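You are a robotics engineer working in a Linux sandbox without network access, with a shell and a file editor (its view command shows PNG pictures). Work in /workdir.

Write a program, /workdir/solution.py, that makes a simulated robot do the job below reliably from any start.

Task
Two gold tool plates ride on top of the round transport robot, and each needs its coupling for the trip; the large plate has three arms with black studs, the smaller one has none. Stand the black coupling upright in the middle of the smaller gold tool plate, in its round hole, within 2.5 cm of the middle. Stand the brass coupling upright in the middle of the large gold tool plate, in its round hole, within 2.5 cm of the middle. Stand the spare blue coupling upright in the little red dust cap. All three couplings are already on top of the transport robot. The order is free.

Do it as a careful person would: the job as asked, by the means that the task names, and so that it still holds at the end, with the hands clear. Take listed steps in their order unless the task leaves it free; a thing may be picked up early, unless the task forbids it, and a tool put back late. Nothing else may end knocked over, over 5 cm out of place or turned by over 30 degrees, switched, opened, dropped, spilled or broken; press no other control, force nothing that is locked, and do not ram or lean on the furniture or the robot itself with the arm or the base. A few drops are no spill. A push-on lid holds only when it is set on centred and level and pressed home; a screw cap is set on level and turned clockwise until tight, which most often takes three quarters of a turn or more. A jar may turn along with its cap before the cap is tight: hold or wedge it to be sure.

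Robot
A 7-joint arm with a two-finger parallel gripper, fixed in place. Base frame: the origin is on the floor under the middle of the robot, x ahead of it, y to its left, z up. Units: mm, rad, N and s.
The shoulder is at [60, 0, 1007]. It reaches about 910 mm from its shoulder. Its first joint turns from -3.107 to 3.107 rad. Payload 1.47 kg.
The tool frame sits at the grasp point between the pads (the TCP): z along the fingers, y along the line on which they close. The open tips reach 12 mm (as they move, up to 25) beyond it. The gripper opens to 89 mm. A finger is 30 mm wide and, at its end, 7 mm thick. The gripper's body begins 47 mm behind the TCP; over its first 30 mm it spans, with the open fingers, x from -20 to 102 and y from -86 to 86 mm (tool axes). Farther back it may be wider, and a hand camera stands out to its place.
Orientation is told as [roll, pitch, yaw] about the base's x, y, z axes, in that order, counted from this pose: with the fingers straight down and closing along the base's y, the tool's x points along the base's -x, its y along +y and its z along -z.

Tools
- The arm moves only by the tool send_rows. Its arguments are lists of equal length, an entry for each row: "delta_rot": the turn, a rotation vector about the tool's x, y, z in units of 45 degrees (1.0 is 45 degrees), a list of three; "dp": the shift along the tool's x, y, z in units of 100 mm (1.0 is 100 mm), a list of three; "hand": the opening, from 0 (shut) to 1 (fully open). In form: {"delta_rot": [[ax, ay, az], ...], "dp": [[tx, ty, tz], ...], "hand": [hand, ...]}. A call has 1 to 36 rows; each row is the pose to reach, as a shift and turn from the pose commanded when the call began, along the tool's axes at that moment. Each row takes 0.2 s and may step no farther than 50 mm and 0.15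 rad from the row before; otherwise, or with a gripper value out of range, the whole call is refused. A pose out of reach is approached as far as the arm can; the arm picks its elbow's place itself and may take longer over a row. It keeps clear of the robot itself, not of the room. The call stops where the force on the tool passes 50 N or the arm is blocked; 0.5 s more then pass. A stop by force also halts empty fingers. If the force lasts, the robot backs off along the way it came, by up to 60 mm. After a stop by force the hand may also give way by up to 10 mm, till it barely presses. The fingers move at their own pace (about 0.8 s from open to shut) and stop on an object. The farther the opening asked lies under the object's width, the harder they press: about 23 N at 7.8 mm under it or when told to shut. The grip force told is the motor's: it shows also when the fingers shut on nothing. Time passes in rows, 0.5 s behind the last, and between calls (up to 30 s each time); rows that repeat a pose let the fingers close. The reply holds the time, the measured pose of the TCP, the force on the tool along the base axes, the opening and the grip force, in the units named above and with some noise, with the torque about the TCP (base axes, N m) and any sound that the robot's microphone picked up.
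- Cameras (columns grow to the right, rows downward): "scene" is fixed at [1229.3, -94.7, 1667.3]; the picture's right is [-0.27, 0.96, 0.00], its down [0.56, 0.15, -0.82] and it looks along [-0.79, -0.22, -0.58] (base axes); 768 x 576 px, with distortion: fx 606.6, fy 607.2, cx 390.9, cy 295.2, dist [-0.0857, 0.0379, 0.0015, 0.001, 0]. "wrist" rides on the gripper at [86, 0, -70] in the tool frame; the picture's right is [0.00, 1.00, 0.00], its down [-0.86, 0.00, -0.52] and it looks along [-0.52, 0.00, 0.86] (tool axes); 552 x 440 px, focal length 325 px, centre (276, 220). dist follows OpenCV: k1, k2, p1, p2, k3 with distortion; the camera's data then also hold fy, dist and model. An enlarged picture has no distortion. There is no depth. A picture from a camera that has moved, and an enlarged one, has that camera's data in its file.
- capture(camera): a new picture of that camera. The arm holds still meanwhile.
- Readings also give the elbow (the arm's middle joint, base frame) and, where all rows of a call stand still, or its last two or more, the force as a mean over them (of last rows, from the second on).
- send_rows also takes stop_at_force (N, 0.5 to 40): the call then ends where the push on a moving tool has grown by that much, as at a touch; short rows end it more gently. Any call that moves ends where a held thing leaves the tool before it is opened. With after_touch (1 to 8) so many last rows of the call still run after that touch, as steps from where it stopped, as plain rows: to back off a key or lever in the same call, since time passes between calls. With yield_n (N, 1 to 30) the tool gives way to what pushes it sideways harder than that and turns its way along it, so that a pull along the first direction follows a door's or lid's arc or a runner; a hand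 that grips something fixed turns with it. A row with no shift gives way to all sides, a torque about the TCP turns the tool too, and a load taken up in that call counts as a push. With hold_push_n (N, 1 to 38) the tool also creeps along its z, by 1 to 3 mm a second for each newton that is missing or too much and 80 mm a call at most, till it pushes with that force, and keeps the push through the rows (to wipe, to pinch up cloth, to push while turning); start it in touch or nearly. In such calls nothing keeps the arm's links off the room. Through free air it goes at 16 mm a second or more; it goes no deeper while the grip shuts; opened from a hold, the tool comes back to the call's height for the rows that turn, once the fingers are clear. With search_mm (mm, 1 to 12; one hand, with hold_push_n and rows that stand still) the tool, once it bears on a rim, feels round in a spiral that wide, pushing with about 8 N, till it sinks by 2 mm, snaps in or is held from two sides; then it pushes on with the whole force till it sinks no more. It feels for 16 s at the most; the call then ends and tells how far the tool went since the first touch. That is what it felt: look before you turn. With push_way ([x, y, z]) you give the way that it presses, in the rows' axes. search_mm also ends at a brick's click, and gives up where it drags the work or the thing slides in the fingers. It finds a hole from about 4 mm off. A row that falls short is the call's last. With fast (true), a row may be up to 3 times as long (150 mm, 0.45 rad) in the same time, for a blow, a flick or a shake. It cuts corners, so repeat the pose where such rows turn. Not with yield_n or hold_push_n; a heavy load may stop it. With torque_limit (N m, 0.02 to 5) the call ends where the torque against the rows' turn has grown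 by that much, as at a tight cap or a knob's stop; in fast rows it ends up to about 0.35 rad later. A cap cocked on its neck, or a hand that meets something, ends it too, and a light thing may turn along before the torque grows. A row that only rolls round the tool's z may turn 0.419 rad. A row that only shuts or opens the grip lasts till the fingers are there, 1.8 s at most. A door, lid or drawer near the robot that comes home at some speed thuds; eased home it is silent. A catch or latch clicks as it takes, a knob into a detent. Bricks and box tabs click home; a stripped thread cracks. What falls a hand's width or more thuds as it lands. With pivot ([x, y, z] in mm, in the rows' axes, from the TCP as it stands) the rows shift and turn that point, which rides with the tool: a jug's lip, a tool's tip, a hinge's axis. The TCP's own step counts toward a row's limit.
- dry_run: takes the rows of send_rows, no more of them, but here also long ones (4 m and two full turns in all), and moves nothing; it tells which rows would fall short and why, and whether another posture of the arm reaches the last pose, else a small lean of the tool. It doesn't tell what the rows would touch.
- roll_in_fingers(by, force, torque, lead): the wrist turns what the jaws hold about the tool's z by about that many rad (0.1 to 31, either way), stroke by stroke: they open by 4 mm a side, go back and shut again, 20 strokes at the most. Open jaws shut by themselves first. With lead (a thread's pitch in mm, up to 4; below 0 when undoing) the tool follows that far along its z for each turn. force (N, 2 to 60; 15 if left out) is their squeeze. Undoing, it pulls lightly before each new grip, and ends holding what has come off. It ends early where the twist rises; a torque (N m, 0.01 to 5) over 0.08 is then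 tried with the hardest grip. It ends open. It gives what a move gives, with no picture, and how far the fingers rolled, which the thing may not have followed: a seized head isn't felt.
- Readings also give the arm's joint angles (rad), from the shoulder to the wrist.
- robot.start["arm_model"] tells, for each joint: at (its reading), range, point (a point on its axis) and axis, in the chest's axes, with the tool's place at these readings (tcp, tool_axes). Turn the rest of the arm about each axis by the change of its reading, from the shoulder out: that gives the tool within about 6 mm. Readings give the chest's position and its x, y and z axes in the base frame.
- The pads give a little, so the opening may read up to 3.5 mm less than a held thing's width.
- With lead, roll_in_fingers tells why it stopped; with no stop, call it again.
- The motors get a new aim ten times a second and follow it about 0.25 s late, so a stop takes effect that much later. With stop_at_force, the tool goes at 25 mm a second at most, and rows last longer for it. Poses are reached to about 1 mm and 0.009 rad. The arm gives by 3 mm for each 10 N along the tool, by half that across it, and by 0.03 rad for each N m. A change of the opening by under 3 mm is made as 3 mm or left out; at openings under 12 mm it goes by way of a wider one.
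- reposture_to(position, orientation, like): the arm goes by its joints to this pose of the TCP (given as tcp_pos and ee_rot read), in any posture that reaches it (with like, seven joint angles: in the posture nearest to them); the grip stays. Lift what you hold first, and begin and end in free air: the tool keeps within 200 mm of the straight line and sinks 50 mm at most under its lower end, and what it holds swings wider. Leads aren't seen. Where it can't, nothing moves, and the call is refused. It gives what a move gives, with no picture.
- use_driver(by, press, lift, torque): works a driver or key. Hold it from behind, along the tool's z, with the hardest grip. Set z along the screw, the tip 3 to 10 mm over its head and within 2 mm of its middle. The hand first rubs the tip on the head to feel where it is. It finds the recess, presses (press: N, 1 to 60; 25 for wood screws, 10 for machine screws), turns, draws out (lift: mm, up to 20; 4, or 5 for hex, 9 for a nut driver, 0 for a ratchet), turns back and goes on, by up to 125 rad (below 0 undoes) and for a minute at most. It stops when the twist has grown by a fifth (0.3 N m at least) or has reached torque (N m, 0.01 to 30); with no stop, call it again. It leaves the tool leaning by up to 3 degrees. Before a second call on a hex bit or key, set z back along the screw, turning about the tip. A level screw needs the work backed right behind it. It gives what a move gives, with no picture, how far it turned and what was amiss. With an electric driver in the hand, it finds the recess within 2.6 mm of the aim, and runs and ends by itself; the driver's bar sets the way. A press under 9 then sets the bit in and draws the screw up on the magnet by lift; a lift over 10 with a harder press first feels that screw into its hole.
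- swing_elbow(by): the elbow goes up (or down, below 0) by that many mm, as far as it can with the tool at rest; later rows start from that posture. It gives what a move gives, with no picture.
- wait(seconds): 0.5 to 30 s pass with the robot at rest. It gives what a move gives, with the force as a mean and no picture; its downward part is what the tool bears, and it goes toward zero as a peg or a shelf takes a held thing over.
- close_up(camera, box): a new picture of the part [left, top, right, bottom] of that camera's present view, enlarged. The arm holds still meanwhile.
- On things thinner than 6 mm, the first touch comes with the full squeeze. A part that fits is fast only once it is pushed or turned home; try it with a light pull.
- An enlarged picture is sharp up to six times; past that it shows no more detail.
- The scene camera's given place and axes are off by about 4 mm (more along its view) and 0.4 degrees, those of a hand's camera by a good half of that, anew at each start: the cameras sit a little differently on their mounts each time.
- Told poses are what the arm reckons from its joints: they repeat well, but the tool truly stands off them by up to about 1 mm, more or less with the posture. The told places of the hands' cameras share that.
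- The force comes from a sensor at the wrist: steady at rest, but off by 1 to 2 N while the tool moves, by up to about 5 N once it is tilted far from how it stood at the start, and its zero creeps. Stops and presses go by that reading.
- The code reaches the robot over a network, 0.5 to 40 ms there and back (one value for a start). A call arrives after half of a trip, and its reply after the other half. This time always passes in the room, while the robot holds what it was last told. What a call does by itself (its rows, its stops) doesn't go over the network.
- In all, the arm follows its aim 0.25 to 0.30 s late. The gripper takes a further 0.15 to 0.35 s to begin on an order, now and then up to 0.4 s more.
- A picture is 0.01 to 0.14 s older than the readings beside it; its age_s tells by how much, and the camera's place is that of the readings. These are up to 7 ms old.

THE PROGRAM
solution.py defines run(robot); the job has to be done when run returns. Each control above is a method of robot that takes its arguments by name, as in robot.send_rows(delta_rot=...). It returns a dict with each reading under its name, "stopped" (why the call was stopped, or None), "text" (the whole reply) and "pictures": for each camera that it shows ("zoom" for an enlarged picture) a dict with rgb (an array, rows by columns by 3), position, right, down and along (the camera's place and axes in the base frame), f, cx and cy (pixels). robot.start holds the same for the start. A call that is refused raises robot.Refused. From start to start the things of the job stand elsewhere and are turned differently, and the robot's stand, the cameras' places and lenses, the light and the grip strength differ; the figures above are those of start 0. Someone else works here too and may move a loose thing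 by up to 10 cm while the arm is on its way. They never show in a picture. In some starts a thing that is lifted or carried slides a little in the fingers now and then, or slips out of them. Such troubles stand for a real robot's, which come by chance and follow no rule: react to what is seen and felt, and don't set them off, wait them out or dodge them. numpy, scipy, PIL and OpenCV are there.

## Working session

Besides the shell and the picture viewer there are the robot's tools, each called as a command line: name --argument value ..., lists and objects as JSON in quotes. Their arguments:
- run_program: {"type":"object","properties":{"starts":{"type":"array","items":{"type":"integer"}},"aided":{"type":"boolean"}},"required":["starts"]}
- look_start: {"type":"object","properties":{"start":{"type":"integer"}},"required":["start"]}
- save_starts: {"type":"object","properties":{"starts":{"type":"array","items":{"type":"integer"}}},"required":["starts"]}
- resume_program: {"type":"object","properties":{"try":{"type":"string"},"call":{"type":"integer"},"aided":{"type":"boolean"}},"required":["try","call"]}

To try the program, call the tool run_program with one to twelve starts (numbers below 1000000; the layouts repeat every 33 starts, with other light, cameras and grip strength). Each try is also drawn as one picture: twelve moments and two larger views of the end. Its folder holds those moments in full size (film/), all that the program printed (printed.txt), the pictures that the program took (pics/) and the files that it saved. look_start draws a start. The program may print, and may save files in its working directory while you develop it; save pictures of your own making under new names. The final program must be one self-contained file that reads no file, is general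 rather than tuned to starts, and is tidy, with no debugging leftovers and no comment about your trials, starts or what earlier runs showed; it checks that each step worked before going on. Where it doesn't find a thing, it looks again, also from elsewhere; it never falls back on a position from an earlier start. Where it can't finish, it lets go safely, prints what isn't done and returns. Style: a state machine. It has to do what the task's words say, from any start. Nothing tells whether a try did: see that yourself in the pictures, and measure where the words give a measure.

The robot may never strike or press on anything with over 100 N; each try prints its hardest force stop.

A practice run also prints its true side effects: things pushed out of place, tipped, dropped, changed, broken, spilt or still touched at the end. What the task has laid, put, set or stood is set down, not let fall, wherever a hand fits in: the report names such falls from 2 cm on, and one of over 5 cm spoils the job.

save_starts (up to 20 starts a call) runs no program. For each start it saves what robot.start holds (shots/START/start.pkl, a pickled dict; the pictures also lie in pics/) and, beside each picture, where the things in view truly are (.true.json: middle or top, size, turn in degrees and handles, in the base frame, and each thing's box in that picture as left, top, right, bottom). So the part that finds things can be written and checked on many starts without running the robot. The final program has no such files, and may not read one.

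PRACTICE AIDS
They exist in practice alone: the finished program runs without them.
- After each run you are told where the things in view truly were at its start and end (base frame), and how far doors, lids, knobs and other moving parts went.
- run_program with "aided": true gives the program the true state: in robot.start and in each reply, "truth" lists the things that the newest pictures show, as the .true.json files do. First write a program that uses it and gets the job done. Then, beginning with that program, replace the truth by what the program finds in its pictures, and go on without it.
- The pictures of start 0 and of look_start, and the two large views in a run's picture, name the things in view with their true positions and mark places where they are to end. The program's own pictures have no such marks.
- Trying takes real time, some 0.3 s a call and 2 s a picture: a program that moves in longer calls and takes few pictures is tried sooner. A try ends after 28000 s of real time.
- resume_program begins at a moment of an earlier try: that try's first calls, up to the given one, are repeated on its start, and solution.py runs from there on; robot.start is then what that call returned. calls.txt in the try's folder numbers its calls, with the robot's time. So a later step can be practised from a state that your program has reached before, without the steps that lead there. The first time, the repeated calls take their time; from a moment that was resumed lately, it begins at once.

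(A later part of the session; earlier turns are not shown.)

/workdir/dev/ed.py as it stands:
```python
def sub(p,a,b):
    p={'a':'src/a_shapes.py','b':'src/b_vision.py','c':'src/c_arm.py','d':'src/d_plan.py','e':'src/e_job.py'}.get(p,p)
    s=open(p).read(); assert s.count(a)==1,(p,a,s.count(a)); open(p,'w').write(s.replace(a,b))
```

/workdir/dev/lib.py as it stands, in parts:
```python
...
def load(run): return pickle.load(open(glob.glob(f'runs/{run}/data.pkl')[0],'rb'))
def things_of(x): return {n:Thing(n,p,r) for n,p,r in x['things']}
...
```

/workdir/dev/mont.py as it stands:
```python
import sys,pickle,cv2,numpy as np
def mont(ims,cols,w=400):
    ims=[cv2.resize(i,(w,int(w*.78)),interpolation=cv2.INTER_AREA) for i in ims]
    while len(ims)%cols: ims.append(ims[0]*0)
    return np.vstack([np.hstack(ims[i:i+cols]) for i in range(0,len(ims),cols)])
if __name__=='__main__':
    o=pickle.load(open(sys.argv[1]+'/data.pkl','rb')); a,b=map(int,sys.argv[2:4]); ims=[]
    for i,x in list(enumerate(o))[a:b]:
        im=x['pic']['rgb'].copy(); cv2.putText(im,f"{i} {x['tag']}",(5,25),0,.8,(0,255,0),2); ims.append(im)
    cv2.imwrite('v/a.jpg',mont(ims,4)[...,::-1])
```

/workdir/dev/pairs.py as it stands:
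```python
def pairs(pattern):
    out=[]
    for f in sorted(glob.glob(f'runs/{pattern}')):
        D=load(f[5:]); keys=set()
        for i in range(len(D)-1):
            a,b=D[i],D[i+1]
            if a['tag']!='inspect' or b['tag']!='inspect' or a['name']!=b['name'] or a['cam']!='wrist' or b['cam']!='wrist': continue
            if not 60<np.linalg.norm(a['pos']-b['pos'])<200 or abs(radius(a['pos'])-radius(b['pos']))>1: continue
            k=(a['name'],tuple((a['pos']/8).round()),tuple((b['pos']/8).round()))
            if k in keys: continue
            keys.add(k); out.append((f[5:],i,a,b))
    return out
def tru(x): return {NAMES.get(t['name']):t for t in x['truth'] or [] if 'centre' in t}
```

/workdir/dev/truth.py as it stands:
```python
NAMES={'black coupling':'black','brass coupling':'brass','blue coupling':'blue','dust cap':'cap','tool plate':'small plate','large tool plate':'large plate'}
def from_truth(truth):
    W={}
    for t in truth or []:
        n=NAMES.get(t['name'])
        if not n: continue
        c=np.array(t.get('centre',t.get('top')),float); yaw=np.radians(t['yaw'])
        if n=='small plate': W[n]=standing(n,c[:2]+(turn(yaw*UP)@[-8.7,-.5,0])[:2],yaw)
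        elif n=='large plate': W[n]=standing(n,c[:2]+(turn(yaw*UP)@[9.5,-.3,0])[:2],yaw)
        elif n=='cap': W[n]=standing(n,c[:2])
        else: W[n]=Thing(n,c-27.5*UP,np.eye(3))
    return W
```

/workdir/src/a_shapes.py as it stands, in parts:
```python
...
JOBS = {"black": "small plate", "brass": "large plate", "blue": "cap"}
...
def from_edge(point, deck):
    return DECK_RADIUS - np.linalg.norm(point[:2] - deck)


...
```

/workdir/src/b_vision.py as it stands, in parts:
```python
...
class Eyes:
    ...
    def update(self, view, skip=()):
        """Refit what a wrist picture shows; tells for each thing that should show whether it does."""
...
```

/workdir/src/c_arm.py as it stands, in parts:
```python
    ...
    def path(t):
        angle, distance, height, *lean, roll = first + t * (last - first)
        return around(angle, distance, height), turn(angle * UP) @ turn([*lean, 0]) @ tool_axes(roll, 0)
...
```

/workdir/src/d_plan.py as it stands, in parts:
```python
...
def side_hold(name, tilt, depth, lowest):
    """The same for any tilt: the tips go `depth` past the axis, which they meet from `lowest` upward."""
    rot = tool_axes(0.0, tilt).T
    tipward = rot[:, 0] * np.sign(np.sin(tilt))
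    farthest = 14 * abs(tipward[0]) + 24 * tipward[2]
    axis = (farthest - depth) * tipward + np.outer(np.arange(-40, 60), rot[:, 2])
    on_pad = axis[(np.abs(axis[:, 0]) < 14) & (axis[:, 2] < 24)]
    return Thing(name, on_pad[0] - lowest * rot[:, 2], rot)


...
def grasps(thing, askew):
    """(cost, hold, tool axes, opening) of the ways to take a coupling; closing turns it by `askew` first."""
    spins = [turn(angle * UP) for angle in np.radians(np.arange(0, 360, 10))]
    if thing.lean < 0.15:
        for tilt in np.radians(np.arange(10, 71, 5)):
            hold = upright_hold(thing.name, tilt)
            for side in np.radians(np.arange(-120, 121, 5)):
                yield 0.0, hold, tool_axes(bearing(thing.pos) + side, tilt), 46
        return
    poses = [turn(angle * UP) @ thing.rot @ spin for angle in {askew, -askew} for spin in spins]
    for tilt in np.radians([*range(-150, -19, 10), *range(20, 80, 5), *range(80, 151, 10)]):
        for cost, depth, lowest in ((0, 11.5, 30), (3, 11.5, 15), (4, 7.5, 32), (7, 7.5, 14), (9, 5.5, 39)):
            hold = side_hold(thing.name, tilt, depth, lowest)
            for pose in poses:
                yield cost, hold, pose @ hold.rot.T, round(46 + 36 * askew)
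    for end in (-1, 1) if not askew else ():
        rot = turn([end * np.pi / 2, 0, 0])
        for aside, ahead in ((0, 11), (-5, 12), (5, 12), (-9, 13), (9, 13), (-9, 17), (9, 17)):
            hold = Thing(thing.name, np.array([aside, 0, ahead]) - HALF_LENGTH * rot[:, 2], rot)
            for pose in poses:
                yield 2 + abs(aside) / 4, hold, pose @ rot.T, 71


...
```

```bash
cd /workdir && cat src/c_arm.py; ls runs/020_start32 runs/020_start32/film; cat build.sh sum.sh last.sh
```

```text
# ---------------------------------------------------------------- arm

SHOULDER = np.array([60.0, 0.0, 1007.0])
TOOL_DOWN = np.diag([-1.0, 1.0, -1.0])
UPPER_ARM, FOREARM = (297.7, 0.177), (351.2, -0.222)     # length, forward lean at zero
WRIST_BACK, WRIST_SIDE = 247.0, 76.0                     # sixth joint from the TCP
FULL_OPENING = 89
TRAVEL_HEIGHT = DECK + 75.0      # of the lowest part that moves: over pins, blocks and seated couplings


def tool_axes(heading, tilt):
    """Fingers leaning from straight down towards `heading`, closing level, camera on top."""
    return turn(heading * UP) @ turn([0, -tilt, 0]) @ np.diag([1.0, -1.0, -1.0])


def bearing(pos):
    return np.arctan2(pos[1] - SHOULDER[1], pos[0] - SHOULDER[0])


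def radius(pos):
    return np.hypot(pos[0] - SHOULDER[0], pos[1] - SHOULDER[1])


def around(angle, distance, height):
    return np.array([SHOULDER[0] + distance * np.cos(angle),
                     SHOULDER[1] + distance * np.sin(angle), height])


def stance(pos, rot):
    """A pose seen from the shoulder: bearing, radius, height, the fingers' lean (2) and the hand's roll."""
    rot = turn(-bearing(pos) * UP) @ rot
    normal = np.cross(-UP, rot[:, 2])
    lean = normal / np.sinc(np.arccos(np.clip(-rot[2, 2], -1, 1)) / np.pi)
    level = turn(-lean) @ rot
    return np.array([bearing(pos), radius(pos), pos[2], *lean[:2], np.arctan2(level[1, 0], level[0, 0])])


def arc(pos, rot, to_pos, to_rot):
    """A path between two poses that never winds the wrist past its ends."""
    first, last = stance(pos, rot), stance(to_pos, to_rot)

    def path(t):
        angle, distance, height, *lean, roll = first + t * (last - first)
        return around(angle, distance, height), turn(angle * UP) @ turn([*lean, 0]) @ tool_axes(roll, 0)
    return path


def spare_reach(pos, rot):
    """How much farther the arm could stretch than this pose needs."""
    span = pos - WRIST_BACK * rot[:, 2] - SHOULDER
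    along = span @ rot[:, 2]
    across = np.linalg.norm(span - along * rot[:, 2])
    return UPPER_ARM[0] + FOREARM[0] - np.hypot(along, across - WRIST_SIDE)


def wrist_out(pos, rot):
    """How far out from the shoulder, towards the tool, the wrist stands."""
    wrist = pos - WRIST_BACK * rot[:, 2]
    return radius(wrist) * np.cos(bearing(wrist) - bearing(pos))


def plain_posture(pos, tilt):
    """Joint angles with the elbow up and the arm and the tool in one upright plane."""
    rot = tool_axes(bearing(pos), tilt)
    wrist = pos - WRIST_BACK * rot[:, 2] - WRIST_SIDE * rot[:, 0]
    out, high = radius(wrist) * np.cos(bearing(wrist) - bearing(pos)), wrist[2] - SHOULDER[2]
    a, b = UPPER_ARM[0], FOREARM[0]
    bend = np.arccos(np.clip((out ** 2 + high ** 2 - a * a - b * b) / (2 * a * b), -1, 1))
    lift = np.arctan2(out, high) - np.arctan2(b * np.sin(bend), a + b * np.cos(bend)) - UPPER_ARM[1]
    elbow = bend + UPPER_ARM[1] - FOREARM[1]
    return np.array([bearing(pos), lift, 0, elbow, 0, np.pi - tilt - lift - elbow, 0])


class Arm:
    """Moves the tool and keeps track of its commanded pose."""

    def __init__(self, robot):
        self.robot = robot
        self.reading = robot.start
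        self.pos, self.rot = self.measured()
        self.opening = FULL_OPENING
        self.load = None         # the held coupling in the tool frame

    def measured(self):
        rot = Rotation.from_euler("xyz", self.reading["ee_rot"]).as_matrix() @ TOOL_DOWN
        return np.array(self.reading["tcp_pos"], float), rot

    @property
    def gap(self):
        return self.reading["opening"]

    @property
    def holds(self):
        return self.opening == 0 and self.gap > 15

    def is_at(self, pos, rot, within=2.0):
        here, axes = self.measured()
        twist = Rotation.from_matrix(rot.T @ axes).magnitude()
        return np.linalg.norm(here - pos) < within and twist < 0.008 * within

    def follow(self, poses, **options):
        """Send the poses as rows; True if the last one was reached without a stop."""
        for first in range(0, len(poses), 36):
            rows = poses[first:first + 36]
            self.reading = self.robot.send_rows(
                dp=[(self.rot.T @ (p - self.pos) / 100).tolist() for p, _ in rows],
                delta_rot=[(Rotation.from_matrix(self.rot.T @ r).as_rotvec() / (np.pi / 4)).tolist()
                           for _, r in rows],
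                hand=[self.opening / FULL_OPENING] * len(rows), **options)
            self.pos, self.rot = rows[-1]
            if self.reading["stopped"] or not self.is_at(self.pos, self.rot):
                self.pos, self.rot = self.measured()
                if self.reading["stopped"] or not self.is_at(*rows[-1], within=6.0):
                    return False
        return True

    def trace(self, path, step, **options):
        """Follow path(0..1) with a soft start and end, in rows of `step` at most."""
        probe = [(self.pos, self.rot)] + [path(t) for t in np.linspace(0.05, 1, 20)]
        need = max(max(np.linalg.norm(p - q) / step, Rotation.from_matrix(r.T @ s).magnitude() / 0.1)
                   for (p, r), (q, s) in zip(probe, probe[1:]))
        count = int(np.ceil(20 * need))
        speeds = np.r_[0.4, np.ones(count - 1), 0.6] if count > 1 else np.ones(1)
        return self.follow([path(t) for t in np.cumsum(speeds) / speeds.sum()], **options)

    def shift(self, pos, rot=None, step=25.0, **options):
        """Go in a straight line."""
        start, axes = self.pos, self.rot
        twist = np.zeros(3) if rot is None else Rotation.from_matrix(rot @ axes.T).as_rotvec()
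        return self.trace(lambda t: (start + t * (pos - start), turn(t * twist) @ axes), step, **options)

    def aloft(self, pos, rot):
        """The pose, raised so far that the hand and its load pass over everything."""
        corners = [hand_corners(round(self.gap)), hand_corners(self.opening or round(self.gap))]
        if self.load:
            corners.append(self.load.corners)
        return np.r_[pos[:2], max(pos[2], TRAVEL_HEIGHT - (np.vstack(corners) @ rot[2]).min())], rot

    def rise(self):
        pos, _ = self.aloft(self.pos, self.rot)
        return pos[2] - self.pos[2] < 0.5 or self.shift(pos, step=20.0)

    def travel(self, pos, rot):
        """Go over everything in an arc about the shoulder, which keeps the arm near its upright plane."""
        pos, rot = self.aloft(pos, rot)
        if not self.rise() and self.reading["stopped"]:
            return False
        for _ in range(2):
            path = arc(self.pos, self.rot, pos, rot)
            done = self.trace(lambda t: self.aloft(*path(t)), 25.0 if self.load else 35.0)
            if self.reading["stopped"] or (done and self.is_at(pos, rot)):
                break
        self.lift_elbow()
        return done

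    def lift_elbow(self):
        """Swing the elbow back up if it has drifted out of the arm's upright plane."""
        heading = bearing(self.pos - WRIST_BACK * self.rot[:, 2])
        if abs((self.reading["elbow"] - SHOULDER) @ [-np.sin(heading), np.cos(heading), 0]) > 55:
            try:
                self.reading = self.robot.swing_elbow(by=300)
            except self.robot.Refused:
                pass

    def grip(self, opening):
        self.opening = opening
        self.follow([(self.pos, self.rot)] * 2)

    def unwind(self):
        """Roll the last joint to the middle of its range, which puts the camera outward."""
        pos, rot, angle = self.pos, self.rot, -self.reading["joint angles"][6]
        count = int(abs(angle) / 0.25) + 1
        self.follow([(pos, rot @ turn(angle * (i + 1) / count * UP)) for i in range(count)])

    def straighten(self, tilt):
        """With the tool high up and pointing outward, bring the arm into its plain posture."""
        pos, rot = self.pos, tool_axes(bearing(self.pos), tilt)
        like = plain_posture(pos, tilt)
        if np.abs(like - self.reading["joint angles"]).max() < 0.25:
            return
        try:
            self.reading = self.robot.reposture_to(
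                position=pos.tolist(), like=like.tolist(),
                orientation=Rotation.from_matrix(rot @ TOOL_DOWN).as_euler("xyz").tolist())
        except self.robot.Refused:
            return
        self.pos, self.rot = (pos, rot) if self.is_at(pos, rot) else self.measured()
runs/020_start32:
calls.txt
data.pkl
film
film.png
joints.txt
log.txt
pics
printed.txt
solution.py

runs/020_start32/film:
00_0s.png
01_20s.png
02_38s.png
03_65s.png
04_85s.png
05_103s.png
06_128s.png
07_158s.png
08_187s.png
09_222s.png
10_264s.png
11_281s.png
#!/bin/bash
# ./build.sh final | dev [extra file]
if [ "$1" = final ]; then cat src/*.py > solution.py; else cat src/*.py dev/truth.py dev/harness.py $2 > solution.py; fi
python -c "import ast;ast.parse(open('solution.py').read())"
#!/bin/bash
n=${1:-$(ls runs | tail -1 | cut -c1-3)}
for d in runs/${n}_*; do f=$d/log.txt; echo "$(basename $d) $(grep 'report>' $f | cut -d' ' -f1) slip$(grep -c SLIP $f) slid$(grep -c SLID $f) retreat$(grep -c ' retreat>' $f) replan$(grep -c ' replan>' $f) feel$(grep -c ' feel>' $f) stir$(grep -c ' stir>' $f) search$(grep -c ' search>' $f) stop$(grep 'stop:' $f | grep -vc SLIP) low$(grep -c LOW $f) err$(grep -c Error $f) $(grep RESULT $f | tr -d "'")"; done
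#!/bin/bash
n=$(ls runs | tail -1 | cut -c1-3)
for d in runs/${n}_*; do echo "== $d"; grep -E "${1:-.}" $d/log.txt; done
```

View /workdir/runs/020_start32/film.png

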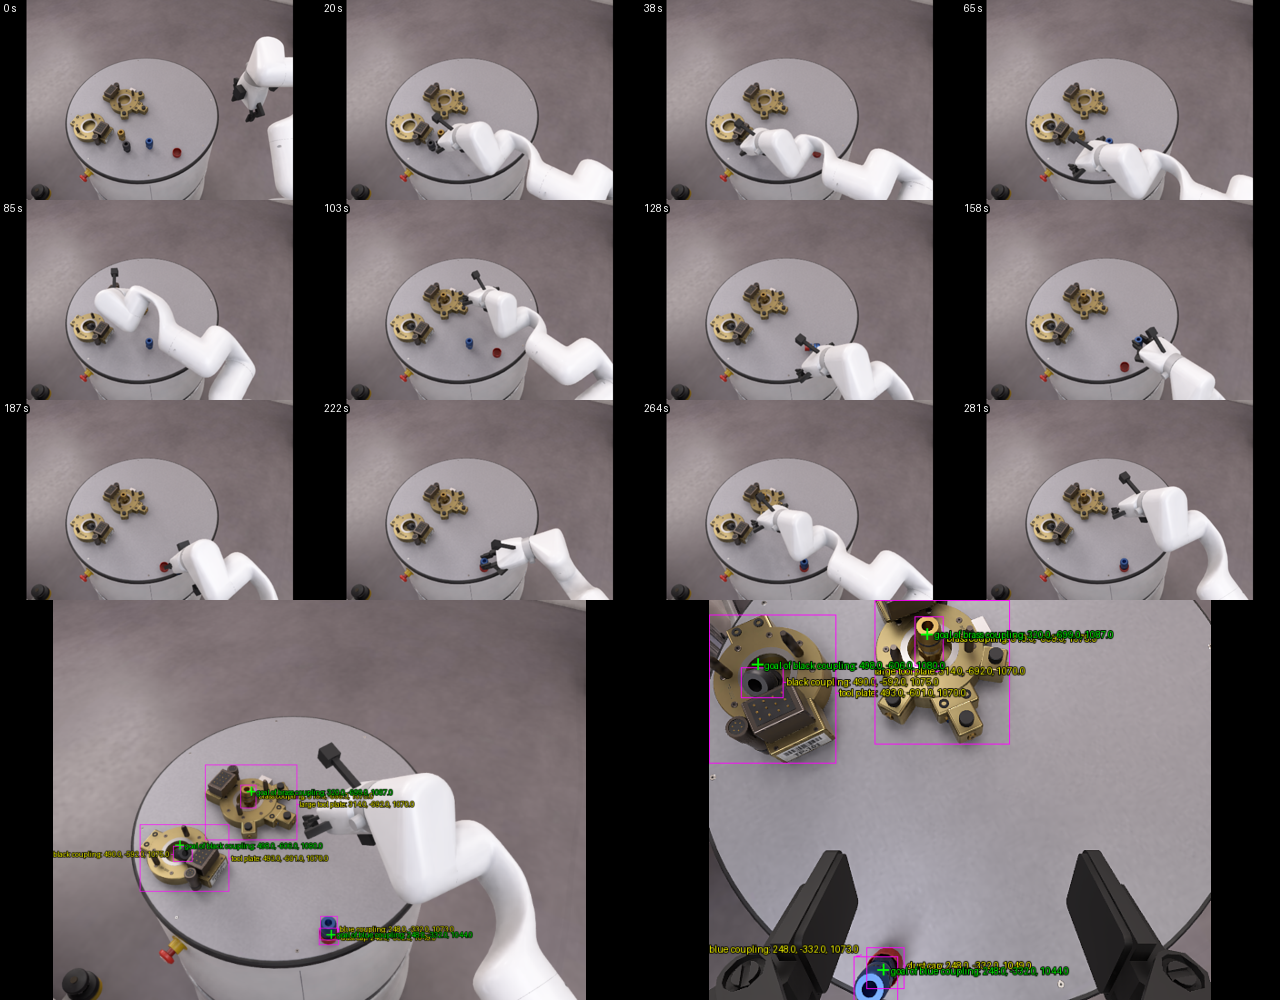

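```bash
cd /workdir && ls runs/020_start32/pics | head -120; cat dev/lib.py; cat dev/t_odd.py; cat dev/harness.py; cat dev/x_drop.py
```

```text
000_scene.json
000_scene.png
000_wrist.json
000_wrist.png
005_wrist.json
005_wrist.png
007_wrist.json
007_wrist.png
010_wrist.json
010_wrist.png
012_wrist.json
012_wrist.png
015_wrist.json
015_wrist.png
018_wrist.json
018_wrist.png
021_wrist.json
021_wrist.png
023_wrist.json
023_wrist.png
026_wrist.json
026_wrist.png
028_wrist.json
028_wrist.png
034_wrist.json
034_wrist.png
038_wrist.json
038_wrist.png
040_wrist.json
040_wrist.png
043_wrist.json
043_wrist.png
046_wrist.json
046_wrist.png
048_wrist.json
048_wrist.png
051_wrist.json
051_wrist.png
053_wrist.json
053_wrist.png
056_wrist.json
056_wrist.png
062_wrist.json
062_wrist.png
065_wrist.json
065_wrist.png
073_wrist.json
073_wrist.png
076_wrist.json
076_wrist.png
078_wrist.json
078_wrist.png
082_wrist.json
082_wrist.png
084_wrist.json
084_wrist.png
087_wrist.json
087_wrist.png
089_wrist.json
089_wrist.png
096_wrist.json
096_wrist.png
100_wrist.json
100_wrist.png
102_wrist.json
102_wrist.png
106_wrist.json
106_wrist.png
108_wrist.json
108_wrist.png
111_wrist.json
111_wrist.png
119_wrist.json
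119_wrist.png
122_wrist.json
122_wrist.png
126_wrist.json
126_wrist.png
129_wrist.json
129_wrist.png
132_wrist.json
132_wrist.png
136_wrist.json
136_wrist.png
140_wrist.json
140_wrist.png
142_wrist.json
142_wrist.png
144_wrist.json
144_wrist.png
150_wrist.json
150_wrist.png
153_wrist.json
153_wrist.png
158_wrist.json
158_wrist.png
168_wrist.json
168_wrist.png
172_wrist.json
172_wrist.png
174_wrist.json
174_wrist.png
176_wrist.json
176_wrist.png
179_wrist.json
179_wrist.png
181_wrist.json
181_wrist.png
183_wrist.json
183_wrist.png
186_wrist.json
186_wrist.png
188_wrist.json
188_wrist.png
190_wrist.json
190_wrist.png
194_scene.json
194_scene.png
import pickle,glob,time,sys,json
for f in sorted(glob.glob('src/*.py')): exec(open(f).read())
exec(open('dev/truth.py').read())
sys.path.insert(0,'dev')
from mont import mont
np.set_printoptions(precision=2,suppress=True,linewidth=200)
PAL=np.array([[128,128,128],[220,200,60],[255,120,0],[0,0,0],[0,0,255],[255,0,0]],np.float32)
def toolpose(p):
    R=np.column_stack([p['right'],p['down'],p['along']])@CAMERA_AXES.T
    return p['position']-R@CAMERA_AT,R
def overlay(v,things,s=1,col=(0,255,0),im=None):
    im=cv2.resize(v.rgb,None,fx=s,fy=s,interpolation=cv2.INTER_CUBIC) if im is None else im
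    for t in things:
        for so in SHAPES[t.name]:
            u=(v.project(t.pos+so.corners@t.rot.T)+.5)*s-.5
            cv2.polylines(im,[(cv2.convexHull(u.astype(np.float32))*16).astype(np.int32)],True,col,1,cv2.LINE_AA,4)
    return im
def paints(v): return (PAL[v.scores[...,:6].argmax(2)]).astype(np.uint8)
def startof(s): return pickle.load(open(f'shots/{s}/start.pkl','rb'))
def truth_of(s):
    f=glob.glob(f'shots/{s}/**/*scene*.true.json',recursive=True)[0]; j=json.load(open(f)); return j if isinstance(j,list) else j.get('things',j)
def load(run): return pickle.load(open(glob.glob(f'runs/{run}/data.pkl')[0],'rb'))
def things_of(x): return {n:Thing(n,p,r) for n,p,r in x['things']}
def view_of(x): return View(x['pic'],x['deck'],(hand_shape(round(x['opening']))[:8],*tool_in(x['pic'])),things_of(x).values(),x['offset'])
def crop(im,v,pt,half,s=1):
    u=(v.project(pt)*s).astype(int); im=cv2.copyMakeBorder(im,*[half*s]*4,cv2.BORDER_CONSTANT); return im[u[1]:u[1]+2*half*s,u[0]:u[0]+2*half*s]
def sheet(ims,cols,w=300):
    ims=[cv2.resize(i,(w,w),interpolation=cv2.INTER_AREA) for i in ims]
    while len(ims)%cols: ims.append(ims[0]*0)
    cv2.imwrite('v/a.jpg',np.vstack([np.hstack(ims[i:i+cols]) for i in range(0,len(ims),cols)])[...,::-1])
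exec(open('dev/lib.py').read()); exec(open('dev/pairs.py').read())
def odd(pattern):
    out=[]; seen=set()
    for run,i,a,b in pairs(pattern):
        n=a['name']; T={**tru(a),**tru(b)}
        if n not in T: continue
        c=np.array(T[n]['centre']); k=(run,n,tuple(c//6))
        if k in seen or (T[n]['tilt']<3 and c[2]<1080) or (c[2]<1057 and radius(c)<800): continue
        seen.add(k); out.append((run,i,a,b,n,c,T[n]['tilt']))
    return out
if __name__=='__main__' and len(sys.argv)>1 and sys.argv[0].endswith('t_odd.py'):
  ims=[]
  for run,i,a,b,n,c,tilt in odd(sys.argv[1]):
    V=[view_of(a),view_of(b)]; W=things_of(b); others=[w for k,w in W.items() if k!=n]; t=coupling_pose(n,V,others)
    s=f'{run} {i} {n} r{radius(c):.0f} z{c[2]:.0f} tilt{tilt}'
    for v in V:
        im=crop(overlay(v,[t] if t else [],3),v,c,50,3).copy(); cv2.putText(im,f'{run[9:]} {n} {tilt}',(4,18),0,.6,(255,255,255),2); ims.append(im)
    if not t: print(s,'NONE'); continue
    t0=time.time(); spots=free_spots(a['deck'],others,t.pos); m=None
    for k in (0,.35,.7):
        m=best_move(t,W[JOBS[n]],spots,others,[],k)
        if m: break
    print(s,'e',(t.middle-c).round(),'lean',round(np.degrees(t.lean)),'az',round(np.degrees(wrap(t.azimuth-bearing(c)))),'match',np.round([Backdrop(v,others).match(t) for v in V],2),m and (k,round(np.degrees(hold_tilt(m[0]))),round(m[1].cost),m[2].kind),round(time.time()-t0))
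  sheet(ims,8,200)


import pickle,time,traceback
class Spy:
    def __init__(s,robot):
        s.r=robot; s.start=robot.start; s.Refused=robot.Refused; s.raw={}; s.shots=[]; s.job=None; s.state=''; s.note(robot.start); s.log=open('log.txt','w'); s.jl=open('joints.txt','w'); s.low=-99
    def note(s,r):
        for t in r.get('truth') or []:
            if t['name'] in NAMES and 'centre' in t: s.raw[NAMES[t['name']]]=t
    def __getattr__(s,k):
        f=getattr(s.r,k)
        def g(**a):
            r=f(**a); s.note(r)
            if k=='capture':
                j=s.job; T=lambda t:(t.name,t.pos,t.rot)
                s.shots.append(dict(tag=s.state,cam=a['camera'],pic=r['pictures'][a['camera']],truth=r.get('truth'),opening=j.arm.gap,pos=j.arm.pos,rot=j.arm.rot,name=j.queue[0] if j.queue else None,
                   things=[T(t) for t in j.things.values()],deck=j.eyes.deck,offset=j.eyes.offset,load=j.arm.load and T(j.arm.load)))
            if r.get('stopped') and not (a.get('stop_at_force')==2.5 and 'changed by' in r['stopped']): s.p('      stop:','SLIP' if 'left the tool' in r['stopped'] else r['stopped'][:70],np.round(r['tcp_pos']),r['contact_force'],'gap',r['opening'])
            if r.get('elbow') and k!='capture':
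                print(r['time_s'],s.state,k,r['tcp_pos'],r['ee_rot'],r['elbow'],r['joint angles'],file=s.jl,flush=True)
                if r['elbow'][2]<1130 and r['time_s']>s.low+30: s.low=r['time_s']; s.p('      LOW ELBOW',r['elbow'])
            return r
        return g
    def local(s,n):
        tr={NAMES.get(t['name']):t for t in s.shots[-1]['truth'] or []}
        if n not in tr or s.shots[-1]['cam']!='wrist': return None
        pos,rot=tool_in(s.shots[-1]['pic']); return rot.T@(np.array(tr[n]['centre'])-pos)
    def slide(s,n):
        a=s.local(n); b=getattr(s,'base',None)
        if a is None or b is None or not s.job.arm.holds: return ''
        d=a-b
        return f' SLID {d.round(1)}' if np.hypot(d[0],d[2])>2.2 else ''
    def p(s,*a): print(*a,file=s.log,flush=True)
    def err(s,n):
        j=s.job; t=j.things.get(n); r=s.raw.get(n)
        if t is None or r is None: return f'{n}:-'
        if n in JOBS:
            e=t.middle-np.array(r['centre'])-[0,0,.5]
            return f"{n}@{t.middle.round().astype(int)} e{e.round(1)} lean {np.degrees(t.lean):.0f}/{r['tilt']}"+(f" az {np.degrees(np.arctan2(t.axis[1],t.axis[0])):.0f}" if t.lean>.2 else '')
        return f"{n} e{(t.pos-from_truth([r])[n].pos)[:2].round(1)}"
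def drive(spy,job,state):
    while state:
        spy.state=n=state.__name__; name=job.queue[0] if job.queue else None; t=time.process_time(); k=len(spy.shots)
        state=state(); nx=state and state.__name__
        if n=='choose' and k==len(spy.shots): continue
        s=f"{job.arm.reading['time_s']:.0f}s #{len(spy.shots)-1} {n}>{nx} cpu{time.process_time()-t:.0f} "
        if n=='begin': s+=f"off {job.eyes.offset.round(1)} "+' '.join(spy.err(k) for k in SHAPES if k not in JOBS)
        elif n=='plan' and nx=='approach':
            s+=f"{'END' if is_endwise(job.hold) else ''}t{np.degrees(hold_tilt(job.hold)):.0f} pick {job.pick.cost:.0f} {np.degrees(stance(job.pick.pos,job.pick.rot)[3:]).round()} {job.place.kind} {job.place.cost:.0f} {np.degrees(stance(job.place.pos,job.place.rot)[3:]).round()}"
        elif name:
            s+=spy.err(name)
            if n in('carry','lower'): s+=' '+spy.err(JOBS[name])+spy.slide(name)
            if n=='approach': spy.base=spy.local(name)
            if n=='grasp': s+=f' gap {job.arm.gap}'
            if n in('lower','stir','feel'): s+=f' touch {job.arm.pos[2]-job.place.pos[2]:.1f}'
        spy.p(s)
def run(robot):
    spy=Spy(robot); job=spy.job=Job(spy)
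    try:
        if 'prepare' in globals(): drive(spy,job,prepare(spy,job))
        else: drive(spy,job,job.begin)
    except Exception: spy.p(traceback.format_exc()); print('CRASH')
    if spy.raw:
        spy.capture(camera='scene'); W=from_truth(spy.raw.values())
        res=[(n,round(float(np.linalg.norm((W[n].pos-W[g].pos)[:2])),1),spy.raw[n]['centre'][2],spy.raw[n]['tilt']) for n,g in JOBS.items()]
        spy.p('RESULT',res)
    pickle.dump(spy.shots,open('data.pkl','wb'))

def prepare(spy,job):
    """Practice: let each coupling fall over a plate, and record views of where it came to rest."""
    rng=np.random.default_rng(int(abs(spy.start['tcp_pos'][0]*10+spy.start['tcp_pos'][1]*7))+SEED)
    left={n:DROPS for n in JOBS}
    def carry():
        arm=job.arm; n=job.name
        if not arm.holds or not left[n] or job.place.kind!='seat': return Job.carry(job)
        left[n]-=1
        g=job.things[JOBS[n] if n!='blue' else rng.choice(['small plate','large plate'])]
        a=rng.uniform(0,7); r=rng.uniform(15,85); xy=g.pos[:2]+r*np.array([np.cos(a),np.sin(a)])
        rot=tool_axes(bearing(xy),max(.7,hold_tilt(arm.load)))
        foot=np.r_[xy,DECK+75]; arm.travel(foot-rot@arm.load.pos,rot)
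        spy.p('      DROP',n,g.name,round(r)); arm.grip(FULL_OPENING); spy.wait(seconds=1.5)
        return job.lost
    job.carry=carry
    return job.begin
SEED=0; DROPS=1
```

```bash
cd /workdir && cat dev/pairs.py dev/truth.py; cat > /tmp/a.py <<'E'
exec(open('dev/lib.py').read()); exec(open('dev/pairs.py').read())
D=load('020_start32')
for i,x in enumerate(D):
    T=tru(x); W=things_of(x)
    print(i,x['tag'],x['name'],x['pos'].round(),{k:(np.round(T[k]['centre']).astype(int).tolist(),T[k]['tilt']) for k in ('cap','blue') if k in T},'bel',W['cap'].pos.round() if 'cap' in W else None)
E
python /tmp/a.py | sed -n 22,52p; cat runs/020_start32/printed.txt; grep -n "" runs/020_start32/calls.txt | sed -n 85,125p | cut -c1-200
```

```text
def pairs(pattern):
    out=[]
    for f in sorted(glob.glob(f'runs/{pattern}')):
        D=load(f[5:]); keys=set()
        for i in range(len(D)-1):
            a,b=D[i],D[i+1]
            if a['tag']!='inspect' or b['tag']!='inspect' or a['name']!=b['name'] or a['cam']!='wrist' or b['cam']!='wrist': continue
            if not 60<np.linalg.norm(a['pos']-b['pos'])<200 or abs(radius(a['pos'])-radius(b['pos']))>1: continue
            k=(a['name'],tuple((a['pos']/8).round()),tuple((b['pos']/8).round()))
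            if k in keys: continue
            keys.add(k); out.append((f[5:],i,a,b))
    return out
def tru(x): return {NAMES.get(t['name']):t for t in x['truth'] or [] if 'centre' in t}
NAMES={'black coupling':'black','brass coupling':'brass','blue coupling':'blue','dust cap':'cap','tool plate':'small plate','large tool plate':'large plate'}
def from_truth(truth):
    W={}
    for t in truth or []:
        n=NAMES.get(t['name'])
        if not n: continue
        c=np.array(t.get('centre',t.get('top')),float); yaw=np.radians(t['yaw'])
        if n=='small plate': W[n]=standing(n,c[:2]+(turn(yaw*UP)@[-8.7,-.5,0])[:2],yaw)
        elif n=='large plate': W[n]=standing(n,c[:2]+(turn(yaw*UP)@[9.5,-.3,0])[:2],yaw)
        elif n=='cap': W[n]=standing(n,c[:2])
        else: W[n]=Thing(n,c-27.5*UP,np.eye(3))
    return W
21 inspect brass [ 361. -552. 1150.] {'cap': ([180, -372, 1049], 0), 'blue': ([275, -436, 1067], 0)} bel [ 180. -373. 1040.]
22 inspect brass [ 192. -614. 1150.] {'cap': ([180, -372, 1049], 0), 'blue': ([275, -436, 1067], 0)} bel [ 180. -373. 1040.]
23 inspect blue [ 156. -397. 1150.] {'cap': ([180, -372, 1049], 0), 'blue': ([275, -436, 1067], 0)} bel [ 180. -373. 1040.]
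24 inspect blue [ 316. -319. 1150.] {'cap': ([180, -372, 1049], 0), 'blue': ([275, -436, 1067], 0)} bel [ 179. -372. 1040.]
25 approach blue [ 274. -435. 1175.] {'cap': ([180, -372, 1049], 0), 'blue': ([275, -436, 1067], 0)} bel [ 180. -372. 1040.]
26 approach blue [ 275. -436. 1135.] {'cap': ([180, -372, 1049], 0), 'blue': ([275, -436, 1067], 0)} bel [ 180. -372. 1040.]
27 approach blue [ 274. -435. 1095.] {'cap': ([180, -372, 1049], 0), 'blue': ([275, -436, 1067], 0)} bel [ 180. -372. 1040.]
28 lost blue [ 179. -366. 1180.] {'cap': ([210, -407, 1058], 90), 'blue': ([186, -398, 1055], 90)} bel [ 180. -372. 1040.]
29 inspect blue [ 243. -302. 1150.] {'cap': ([210, -407, 1058], 90), 'blue': ([186, -398, 1055], 90)} bel [ 206. -405. 1040.]
30 inspect blue [  72. -352. 1150.] {'cap': ([210, -407, 1058], 90), 'blue': ([186, -398, 1055], 90)} bel [ 203. -407. 1040.]
31 approach blue [ 164. -391. 1150.] {'cap': ([210, -407, 1058], 90), 'blue': ([186, -398, 1055], 90)} bel [ 203. -407. 1040.]
32 approach blue [ 167. -391. 1110.] {'cap': ([210, -407, 1058], 90), 'blue': ([186, -398, 1055], 90)} bel [ 222. -410. 1040.]
33 approach blue [ 167. -391. 1070.] {'cap': ([210, -407, 1058], 90), 'blue': ([186, -398, 1055], 90)} bel [ 222. -410. 1040.]
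34 carry blue [ 180. -343. 1178.] {'cap': ([246, -331, 1049], 0), 'blue': ([184, -355, 1155], 9)} bel [ 222. -410. 1040.]
35 carry blue [ 198. -346. 1176.] {'cap': ([246, -331, 1049], 0), 'blue': ([203, -360, 1154], 3)} bel [ 222. -410. 1040.]
36 lost blue [ 217. -395. 1166.] {'cap': ([248, -331, 1049], 0), 'blue': ([200, -313, 1055], 85)} bel [ 222. -410. 1040.]
37 search blue [ 181. -305. 1190.] {'cap': ([248, -331, 1049], 0), 'blue': ([200, -313, 1055], 85)} bel [ 222. -410. 1040.]
38 inspect blue [  91. -289. 1150.] {'cap': ([248, -331, 1049], 0), 'blue': ([200, -313, 1055], 85)} bel [ 248. -332. 1040.]
39 inspect blue [ 253. -217. 1150.] {'cap': ([248, -331, 1049], 0), 'blue': ([200, -313, 1055], 85)} bel [ 247. -331. 1040.]
40 approach blue [ 199. -289. 1152.] {'cap': ([248, -331, 1049], 0), 'blue': ([200, -313, 1055], 85)} bel [ 248. -331. 1040.]
41 approach blue [ 199. -288. 1112.] {'cap': ([248, -331, 1049], 0), 'blue': ([200, -313, 1055], 85)} bel [ 248. -330. 1040.]
42 approach blue [ 199. -288. 1072.] {'cap': ([248, -331, 1049], 0), 'blue': ([200, -313, 1055], 85)} bel [ 248. -330. 1040.]
43 carry blue [ 232. -327. 1178.] {'cap': ([248, -331, 1049], 0), 'blue': ([248, -331, 1152], 6)} bel [ 248. -330. 1040.]
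44 lower blue [ 235. -328. 1129.] {'cap': ([248, -331, 1049], 0), 'blue': ([248, -332, 1102], 0)} bel [ 249. -331. 1040.]
45 stir blue [ 235. -328. 1105.] {'cap': ([248, -331, 1049], 0), 'blue': ([248, -332, 1077], 0)} bel [ 249. -331. 1040.]
46 inspect blue [ 136. -313. 1150.] {'cap': ([248, -332, 1049], 0), 'blue': ([248, -332, 1073], 0)} bel [ 249. -331. 1040.]
47 inspect blue [ 290. -225. 1150.] {'cap': ([248, -332, 1049], 0), 'blue': ([248, -332, 1073], 0)} bel [ 247. -332. 1040.]
48 inspect black [ 491. -440. 1150.] {'cap': ([248, -332, 1049], 0), 'blue': ([248, -332, 1073], 0)} bel [ 247. -332. 1040.]
49 inspect black [ 346. -545. 1150.] {'cap': ([248, -332, 1049], 0), 'blue': ([248, -332, 1073], 0)} bel [ 247. -332. 1040.]
50 inspect black [ 346. -546. 1150.] {'cap': ([248, -332, 1049], 0), 'blue': ([248, -332, 1073], 0)} bel [ 247. -332. 1040.]
51 inspect black [ 491. -440. 1150.] {'cap': ([248, -332, 1049], 0), 'blue': ([248, -332, 1073], 0)} bel [ 247. -332. 1040.]
Not done: the black coupling does not stand in the small plate.
85:85 138.9 s swing_elbow
86:86 138.9 s capture
87:87 142.6 s send_rows
88:88 142.6 s capture
89:89 146.6 s send_rows
90:90 146.6 s capture
91:91 148.3 s send_rows
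92:92 149.2 s send_rows
93:93 150.8 s send_rows
94:94 151.6 s send_rows
95:95 157.6 s send_rows
96:96 158.4 s swing_elbow
97:97 158.5 s capture
98:98 161.2 s send_rows
99:99 162.1 s swing_elbow
100:100 162.1 s capture
101:101 165.0 s send_rows
102:102 167.0 s send_rows
103:103 167.0 s capture
104:104 170.5 s send_rows
105:105 171.5 s swing_elbow
106:106 171.5 s capture
107:107 173.2 s send_rows
108:108 174.2 s swing_elbow
109:109 174.2 s capture
110:110 176.5 s send_rows
111:111 177.4 s swing_elbow
112:112 177.4 s capture
113:113 186.9 s send_rows
114:114 187.8 s swing_elbow
115:115 187.8 s capture
116:116 191.0 s send_rows
117:117 191.1 s capture
118:118 194.2 s send_rows
119:119 194.2 s capture
120:120 195.7 s send_rows
121:121 196.6 s send_rows
122:122 198.4 s send_rows
123:123 204.0 s send_rows
124:124 204.0 s capture
125:125 205.6 s send_rows
```

```bash
cd /workdir && ls runs | cut -c1-3 | uniq -c | tr '\n' ' '; echo; cat > /tmp/a.py <<'E'
exec(open('dev/lib.py').read()); exec(open('dev/pairs.py').read())
import os
for f in sorted(glob.glob('runs/01[3-79]_*')+glob.glob('runs/020_*')):
    if not os.path.exists(f+'/data.pkl'): continue
    D=load(f[5:]); last={}
    for i,x in enumerate(D):
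        T=tru(x)
        if x['tag']=='lost':
            n=x['name']; W=things_of(x)
            after={}
            for y in D[i:i+4]:
                for k,v in tru(y).items(): after[k]=v
            g=JOBS[n]
            moved={k:(round(np.linalg.norm((np.array(after[k]['centre'])-last[k]['centre'])[:2])),after[k]['tilt']) for k in after if k in last and k!=n and (np.linalg.norm((np.array(after[k]['centre'])-last[k]['centre']))>4)}
            c=np.array(after[n]['centre']) if n in after else np.zeros(3)
            print(f[5:],n,D[i-1]['tag'],'to goal',round(np.linalg.norm((x['pos']-W[g].pos)[:2])) if g in W else None,'land z',c[2],'tilt',after.get(n,{}).get('tilt'),'rolled',round(np.linalg.norm((c-x['pos'])[:2])),'edge',round(from_edge(c,x['deck'])),moved or '')
        last.update(T)
E
python /tmp/a.py
```

```text
      1 003       1 004       1 005       6 006      12 007       6 008       1 011       2 012       2 013      12 014       1 015       1 016      12 017       6 018      12 019      12 020 
013_start0 blue approach to goal 244 land z 1055.0 tilt 85 rolled 46 edge 146 
014_start0 black approach to goal 273 land z 1055.0 tilt 85 rolled 48 edge 224 {'cap': (10, 0)}
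014_start0 black approach to goal 180 land z 1055.0 tilt 85 rolled 84 edge 206 
014_start0 black approach to goal 289 land z 1055.0 tilt 85 rolled 7 edge 186 
014_start0 blue approach to goal 246 land z 1067.0 tilt 0 rolled 6 edge 167 
014_start1 black approach to goal 210 land z 1055.0 tilt 85 rolled 97 edge 56 
014_start1 blue approach to goal 155 land z 1067.0 tilt 0 rolled 1 edge 102 
014_start10 black approach to goal 118 land z 1067.0 tilt 0 rolled 50 edge 165 
014_start10 brass approach to goal 311 land z 1067.0 tilt 0 rolled 11 edge 200 
014_start10 brass approach to goal 310 land z 1067.0 tilt 0 rolled 10 edge 199 
014_start11 black approach to goal 244 land z 1055.0 tilt 85 rolled 39 edge 316 
014_start11 black approach to goal 224 land z 1055.0 tilt 85 rolled 56 edge 268 
014_start11 black approach to goal 237 land z 1055.0 tilt 85 rolled 8 edge 290 Traceback (most recent call last):
  File "/tmp/a.py", line 14, in <module>
    moved={k:(round(np.linalg.norm((np.array(after[k]['centre'])-last[k]['centre'])[:2])),after[k]['tilt']) for k in after if k in last and k!=n and (np.linalg.norm((np.array(after[k]['centre'])-last[k]['centre']))>4)}
                                                                                          ~~~~~~~~^^^^^^^^
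KeyError: 'tilt'
```

```bash
cd /workdir && sed -i "s/,after\[k\]\['tilt'\]) for/,after[k].get('tilt')) for/" /tmp/a.py && python /tmp/a.py | sed 's/_start/./; s/ to goal / g/; s/ land z / z/'
```

```text
013.0 blue approach g244 z1055.0 tilt 85 rolled 46 edge 146 
014.0 black approach g273 z1055.0 tilt 85 rolled 48 edge 224 {'cap': (10, 0)}
014.0 black approach g180 z1055.0 tilt 85 rolled 84 edge 206 
014.0 black approach g289 z1055.0 tilt 85 rolled 7 edge 186 
014.0 blue approach g246 z1067.0 tilt 0 rolled 6 edge 167 
014.1 black approach g210 z1055.0 tilt 85 rolled 97 edge 56 
014.1 blue approach g155 z1067.0 tilt 0 rolled 1 edge 102 
014.10 black approach g118 z1067.0 tilt 0 rolled 50 edge 165 
014.10 brass approach g311 z1067.0 tilt 0 rolled 11 edge 200 
014.10 brass approach g310 z1067.0 tilt 0 rolled 10 edge 199 
014.11 black approach g244 z1055.0 tilt 85 rolled 39 edge 316 
014.11 black approach g224 z1055.0 tilt 85 rolled 56 edge 268 
014.11 black approach g237 z1055.0 tilt 85 rolled 8 edge 290 
014.2 blue approach g155 z1055.0 tilt 85 rolled 59 edge 131 {None: (722, None)}
014.8 brass approach g466 z1055.0 tilt 85 rolled 57 edge 104 
014.8 brass approach g408 z1055.0 tilt 85 rolled 10 edge 101 
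014.9 black approach g286 z1055.0 tilt 85 rolled 53 edge 225 
014.9 brass approach g281 z1055.0 tilt 85 rolled 37 edge 80 
014.9 blue approach g71 z1055.0 tilt 85 rolled 45 edge 23 
017.0 brass approach g237 z1067.0 tilt 0 rolled 7 edge 48 
017.1 black approach g308 z1055.0 tilt 85 rolled 43 edge 139 
017.1 black approach g339 z1055.0 tilt 85 rolled 22 edge 100 
017.1 blue approach g156 z1055.0 tilt 85 rolled 50 edge 99 
017.1 blue approach g126 z1067.0 tilt 0 rolled 48 edge 137 
017.1 blue approach g94 z1055.0 tilt 85 rolled 56 edge 146 {None: (723, None)}
017.13 black approach g361 z1055.0 tilt 85 rolled 47 edge 93 
017.18 black approach g160 z1055.0 tilt 85 rolled 45 edge 158 
017.18 black approach g220 z1055.0 tilt 85 rolled 54 edge 291 
017.19 brass approach g391 z1055.0 tilt 85 rolled 93 edge 175 
017.19 brass approach g241 z1055.0 tilt 85 rolled 72 edge 186 
017.19 blue approach g93 z1055.0 tilt 85 rolled 18 edge 101 
017.19 black approach g183 z1067.0 tilt 0 rolled 382 edge 37 {'brass': (9, 0), 'large plate': (15, 0)}
017.8 black approach g204 z1055.0 tilt 85 rolled 73 edge 260 {None: (722, None)}
019.19 brass approach g381 z1055.0 tilt 85 rolled 49 edge 143 
019.19 blue approach g269 z1055.0 tilt 85 rolled 80 edge 172 
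019.22 black approach g278 z1067.0 tilt 0 rolled 16 edge 226 
019.22 black approach g272 z1055.0 tilt 85 rolled 31 edge 235 
019.24 black approach g262 z1055.0 tilt 85 rolled 48 edge 88 
019.24 black approach g310 z1055.0 tilt 85 rolled 18 edge 94 
019.24 black approach g213 z1055.0 tilt 85 rolled 111 edge 142 
019.24 brass lower g0 z1075.0 tilt 0 rolled 0 edge 161 
019.24 blue approach g10 z1055.0 tilt 85 rolled 138 edge 212 
019.24 blue approach g125 z1055.0 tilt 85 rolled 40 edge 221 
019.24 blue approach g125 z1067.0 tilt 0 rolled 10 edge 176 
019.27 blue approach g138 z1055.0 tilt 85 rolled 48 edge 256 
019.27 blue approach g129 z1055.0 tilt 85 rolled 39 edge 136 {None: (71, None)}
019.30 black approach g223 z1067.0 tilt 0 rolled 17 edge 117 
019.30 black carry g3 z1075.0 tilt 0 rolled 5 edge 93 
019.30 brass approach g155 z1055.0 tilt 85 rolled 53 edge 226 
019.31 blue approach g163 z1055.0 tilt 85 rolled 79 edge 266 
019.31 blue approach g173 z1055.0 tilt 85 rolled 85 edge 249 
019.31 blue approach g147 z1055.0 tilt 85 rolled 30 edge 128 
020.32 black carry g6 z1075.0 tilt 43 rolled 10 edge 114 
020.32 blue approach g6 z1055.0 tilt 90 rolled 32 edge 93 {'cap': (46, 90)}
020.32 blue carry g16 z1055.0 tilt 85 rolled 83 edge 14 
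020.37 brass approach g328 z1067.0 tilt 0 rolled 32 edge 87 
020.42 black approach g75 z1055.0 tilt 85 rolled 99 edge 309 
020.42 black approach g138 z1055.0 tilt 85 rolled 14 edge 311 
020.42 black carry g371 z1055.0 tilt 85 rolled 93 edge 77 
020.42 blue approach g99 z1055.0 tilt 85 rolled 93 edge 146 
020.42 blue approach g177 z1055.0 tilt 85 rolled 120 edge 127 
020.44 brass approach g238 z1055.0 tilt 85 rolled 104 edge 94 {None: (71, None)}
020.44 brass approach g276 z1055.0 tilt 85 rolled 122 edge 266 
020.44 brass carry g7 z1075.0 tilt 0 rolled 6 edge 138 {None: (71, None)}
020.45 blue approach g370 z1055.0 tilt 85 rolled 38 edge 193 
```

```bash
cd /workdir && cp -r src v/src_backup_1100 && cat dev/ed.py && python - <<'E'
exec(open('dev/ed.py').read())
sub('d',"tipward = rot[:, 0] * np.sign(np.sin(tilt))","tipward = rot[:, 0] * np.copysign(1, tilt)")
sub('d',"np.radians([*range(-150, -19, 10), *range(20, 80, 5), *range(80, 151, 10)])","np.radians([*range(-150, 20, 10), *range(20, 80, 5), *range(80, 151, 10)])")
E
python dev/t_odd.py '020_start32 ' 2>&1 | tail -5; python dev/t_odd.py '020_start32' 2>&1 | tail; python dev/t_odd.py '018_*' | tail -30
```

```text
def sub(p,a,b):
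    p={'a':'src/a_shapes.py','b':'src/b_vision.py','c':'src/c_arm.py','d':'src/d_plan.py','e':'src/e_job.py'}.get(p,p)
    s=open(p).read(); assert s.count(a)==1,(p,a,s.count(a)); open(p,'w').write(s.replace(a,b))
  File "<string>", line 30, in sheet
    return _nx.concatenate(arrs, 0, dtype=dtype, casting=casting)
           ~~~~~~~~~~~~~~~^^^^^^^^^^^^^^^^^^^^^^^^^^^^^^^^^^^^^^^
ValueError: need at least one array to concatenate
020_start32 12 black r732 z1075 tilt43 e [-2.  3. -4.] lean 60 az -180 match [0.77 0.72] (0, -30, 27, 'stand') 1
018_start16 29 brass r485 z1070 tilt61 NONE
018_start16 106 blue r882 z1055 tilt85 e [ 0.  0. -0.] lean 87 az -127 match [0.85 0.81] None 1
018_start19 7 black r688 z1071 tilt60 e [-1.  1.  0.] lean 60 az -78 match [0.61 0.82] (0, 120, 33, 'lay') 1
018_start19 15 brass r823 z1071 tilt60 e [-1. -1.  0.] lean 60 az -7 match [0.35 0.22] None 3
018_start2 7 black r771 z1070 tilt108 e [1. 1. 0.] lean 98 az 72 match [0.8  0.73] None 2
018_start2 15 brass r778 z1067 tilt180 e [-0. -0. -0.] lean 179 az 20 match [0.68 0.83] (0, -120, 9, 'lay') 1
018_start2 21 brass r762 z1067 tilt180 e [ 0. -1. -1.] lean 180 az 175 match [0.82 0.67] (0, -110, 16, 'lay') 1
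018_start23 13 black r704 z1075 tilt43 e [ 0.  0. -0.] lean 42 az 78 match [0.83 0.87] None 7
018_start23 108 blue r759 z1070 tilt62 e [1. 0. 1.] lean 60 az 163 match [0.85 0.87] (0, 25, 31, 'seat') 1
018_start23 116 blue r567 z1071 tilt83 e [ 0. -0. -0.] lean 86 az 175 match [0.83 0.84] (0, -20, 6, 'stand') 2
018_start3 8 black r803 z1071 tilt60 e [-1.  1.  0.] lean 60 az -133 match [0.66 0.88] None 2
018_start3 16 brass r755 z1094 tilt0 e [-1.  1.  1.] lean 0 az -13 match [0.59 0.53] (0, 40, 2, 'seat') 1
018_start3 41 black r802 z1071 tilt60 e [0. 1. 0.] lean 60 az -136 match [0.64 0.87] None 2
018_start5 7 black r753 z1094 tilt0 e [-1.  0.  1.] lean 0 az 49 match [0.75 0.65] (0, 45, 2, 'seat') 0
018_start5 22 brass r851 z1082 tilt85 e [-1.  1.  0.] lean 87 az -59 match [0.59 0.5 ] (0, 180, 28, 'lay') 0
018_start5 30 blue r756 z1082 tilt85 e [-0.  1.  0.] lean 87 az 152 match [0.79 0.85] (0, 35, 34, 'seat') 1
```

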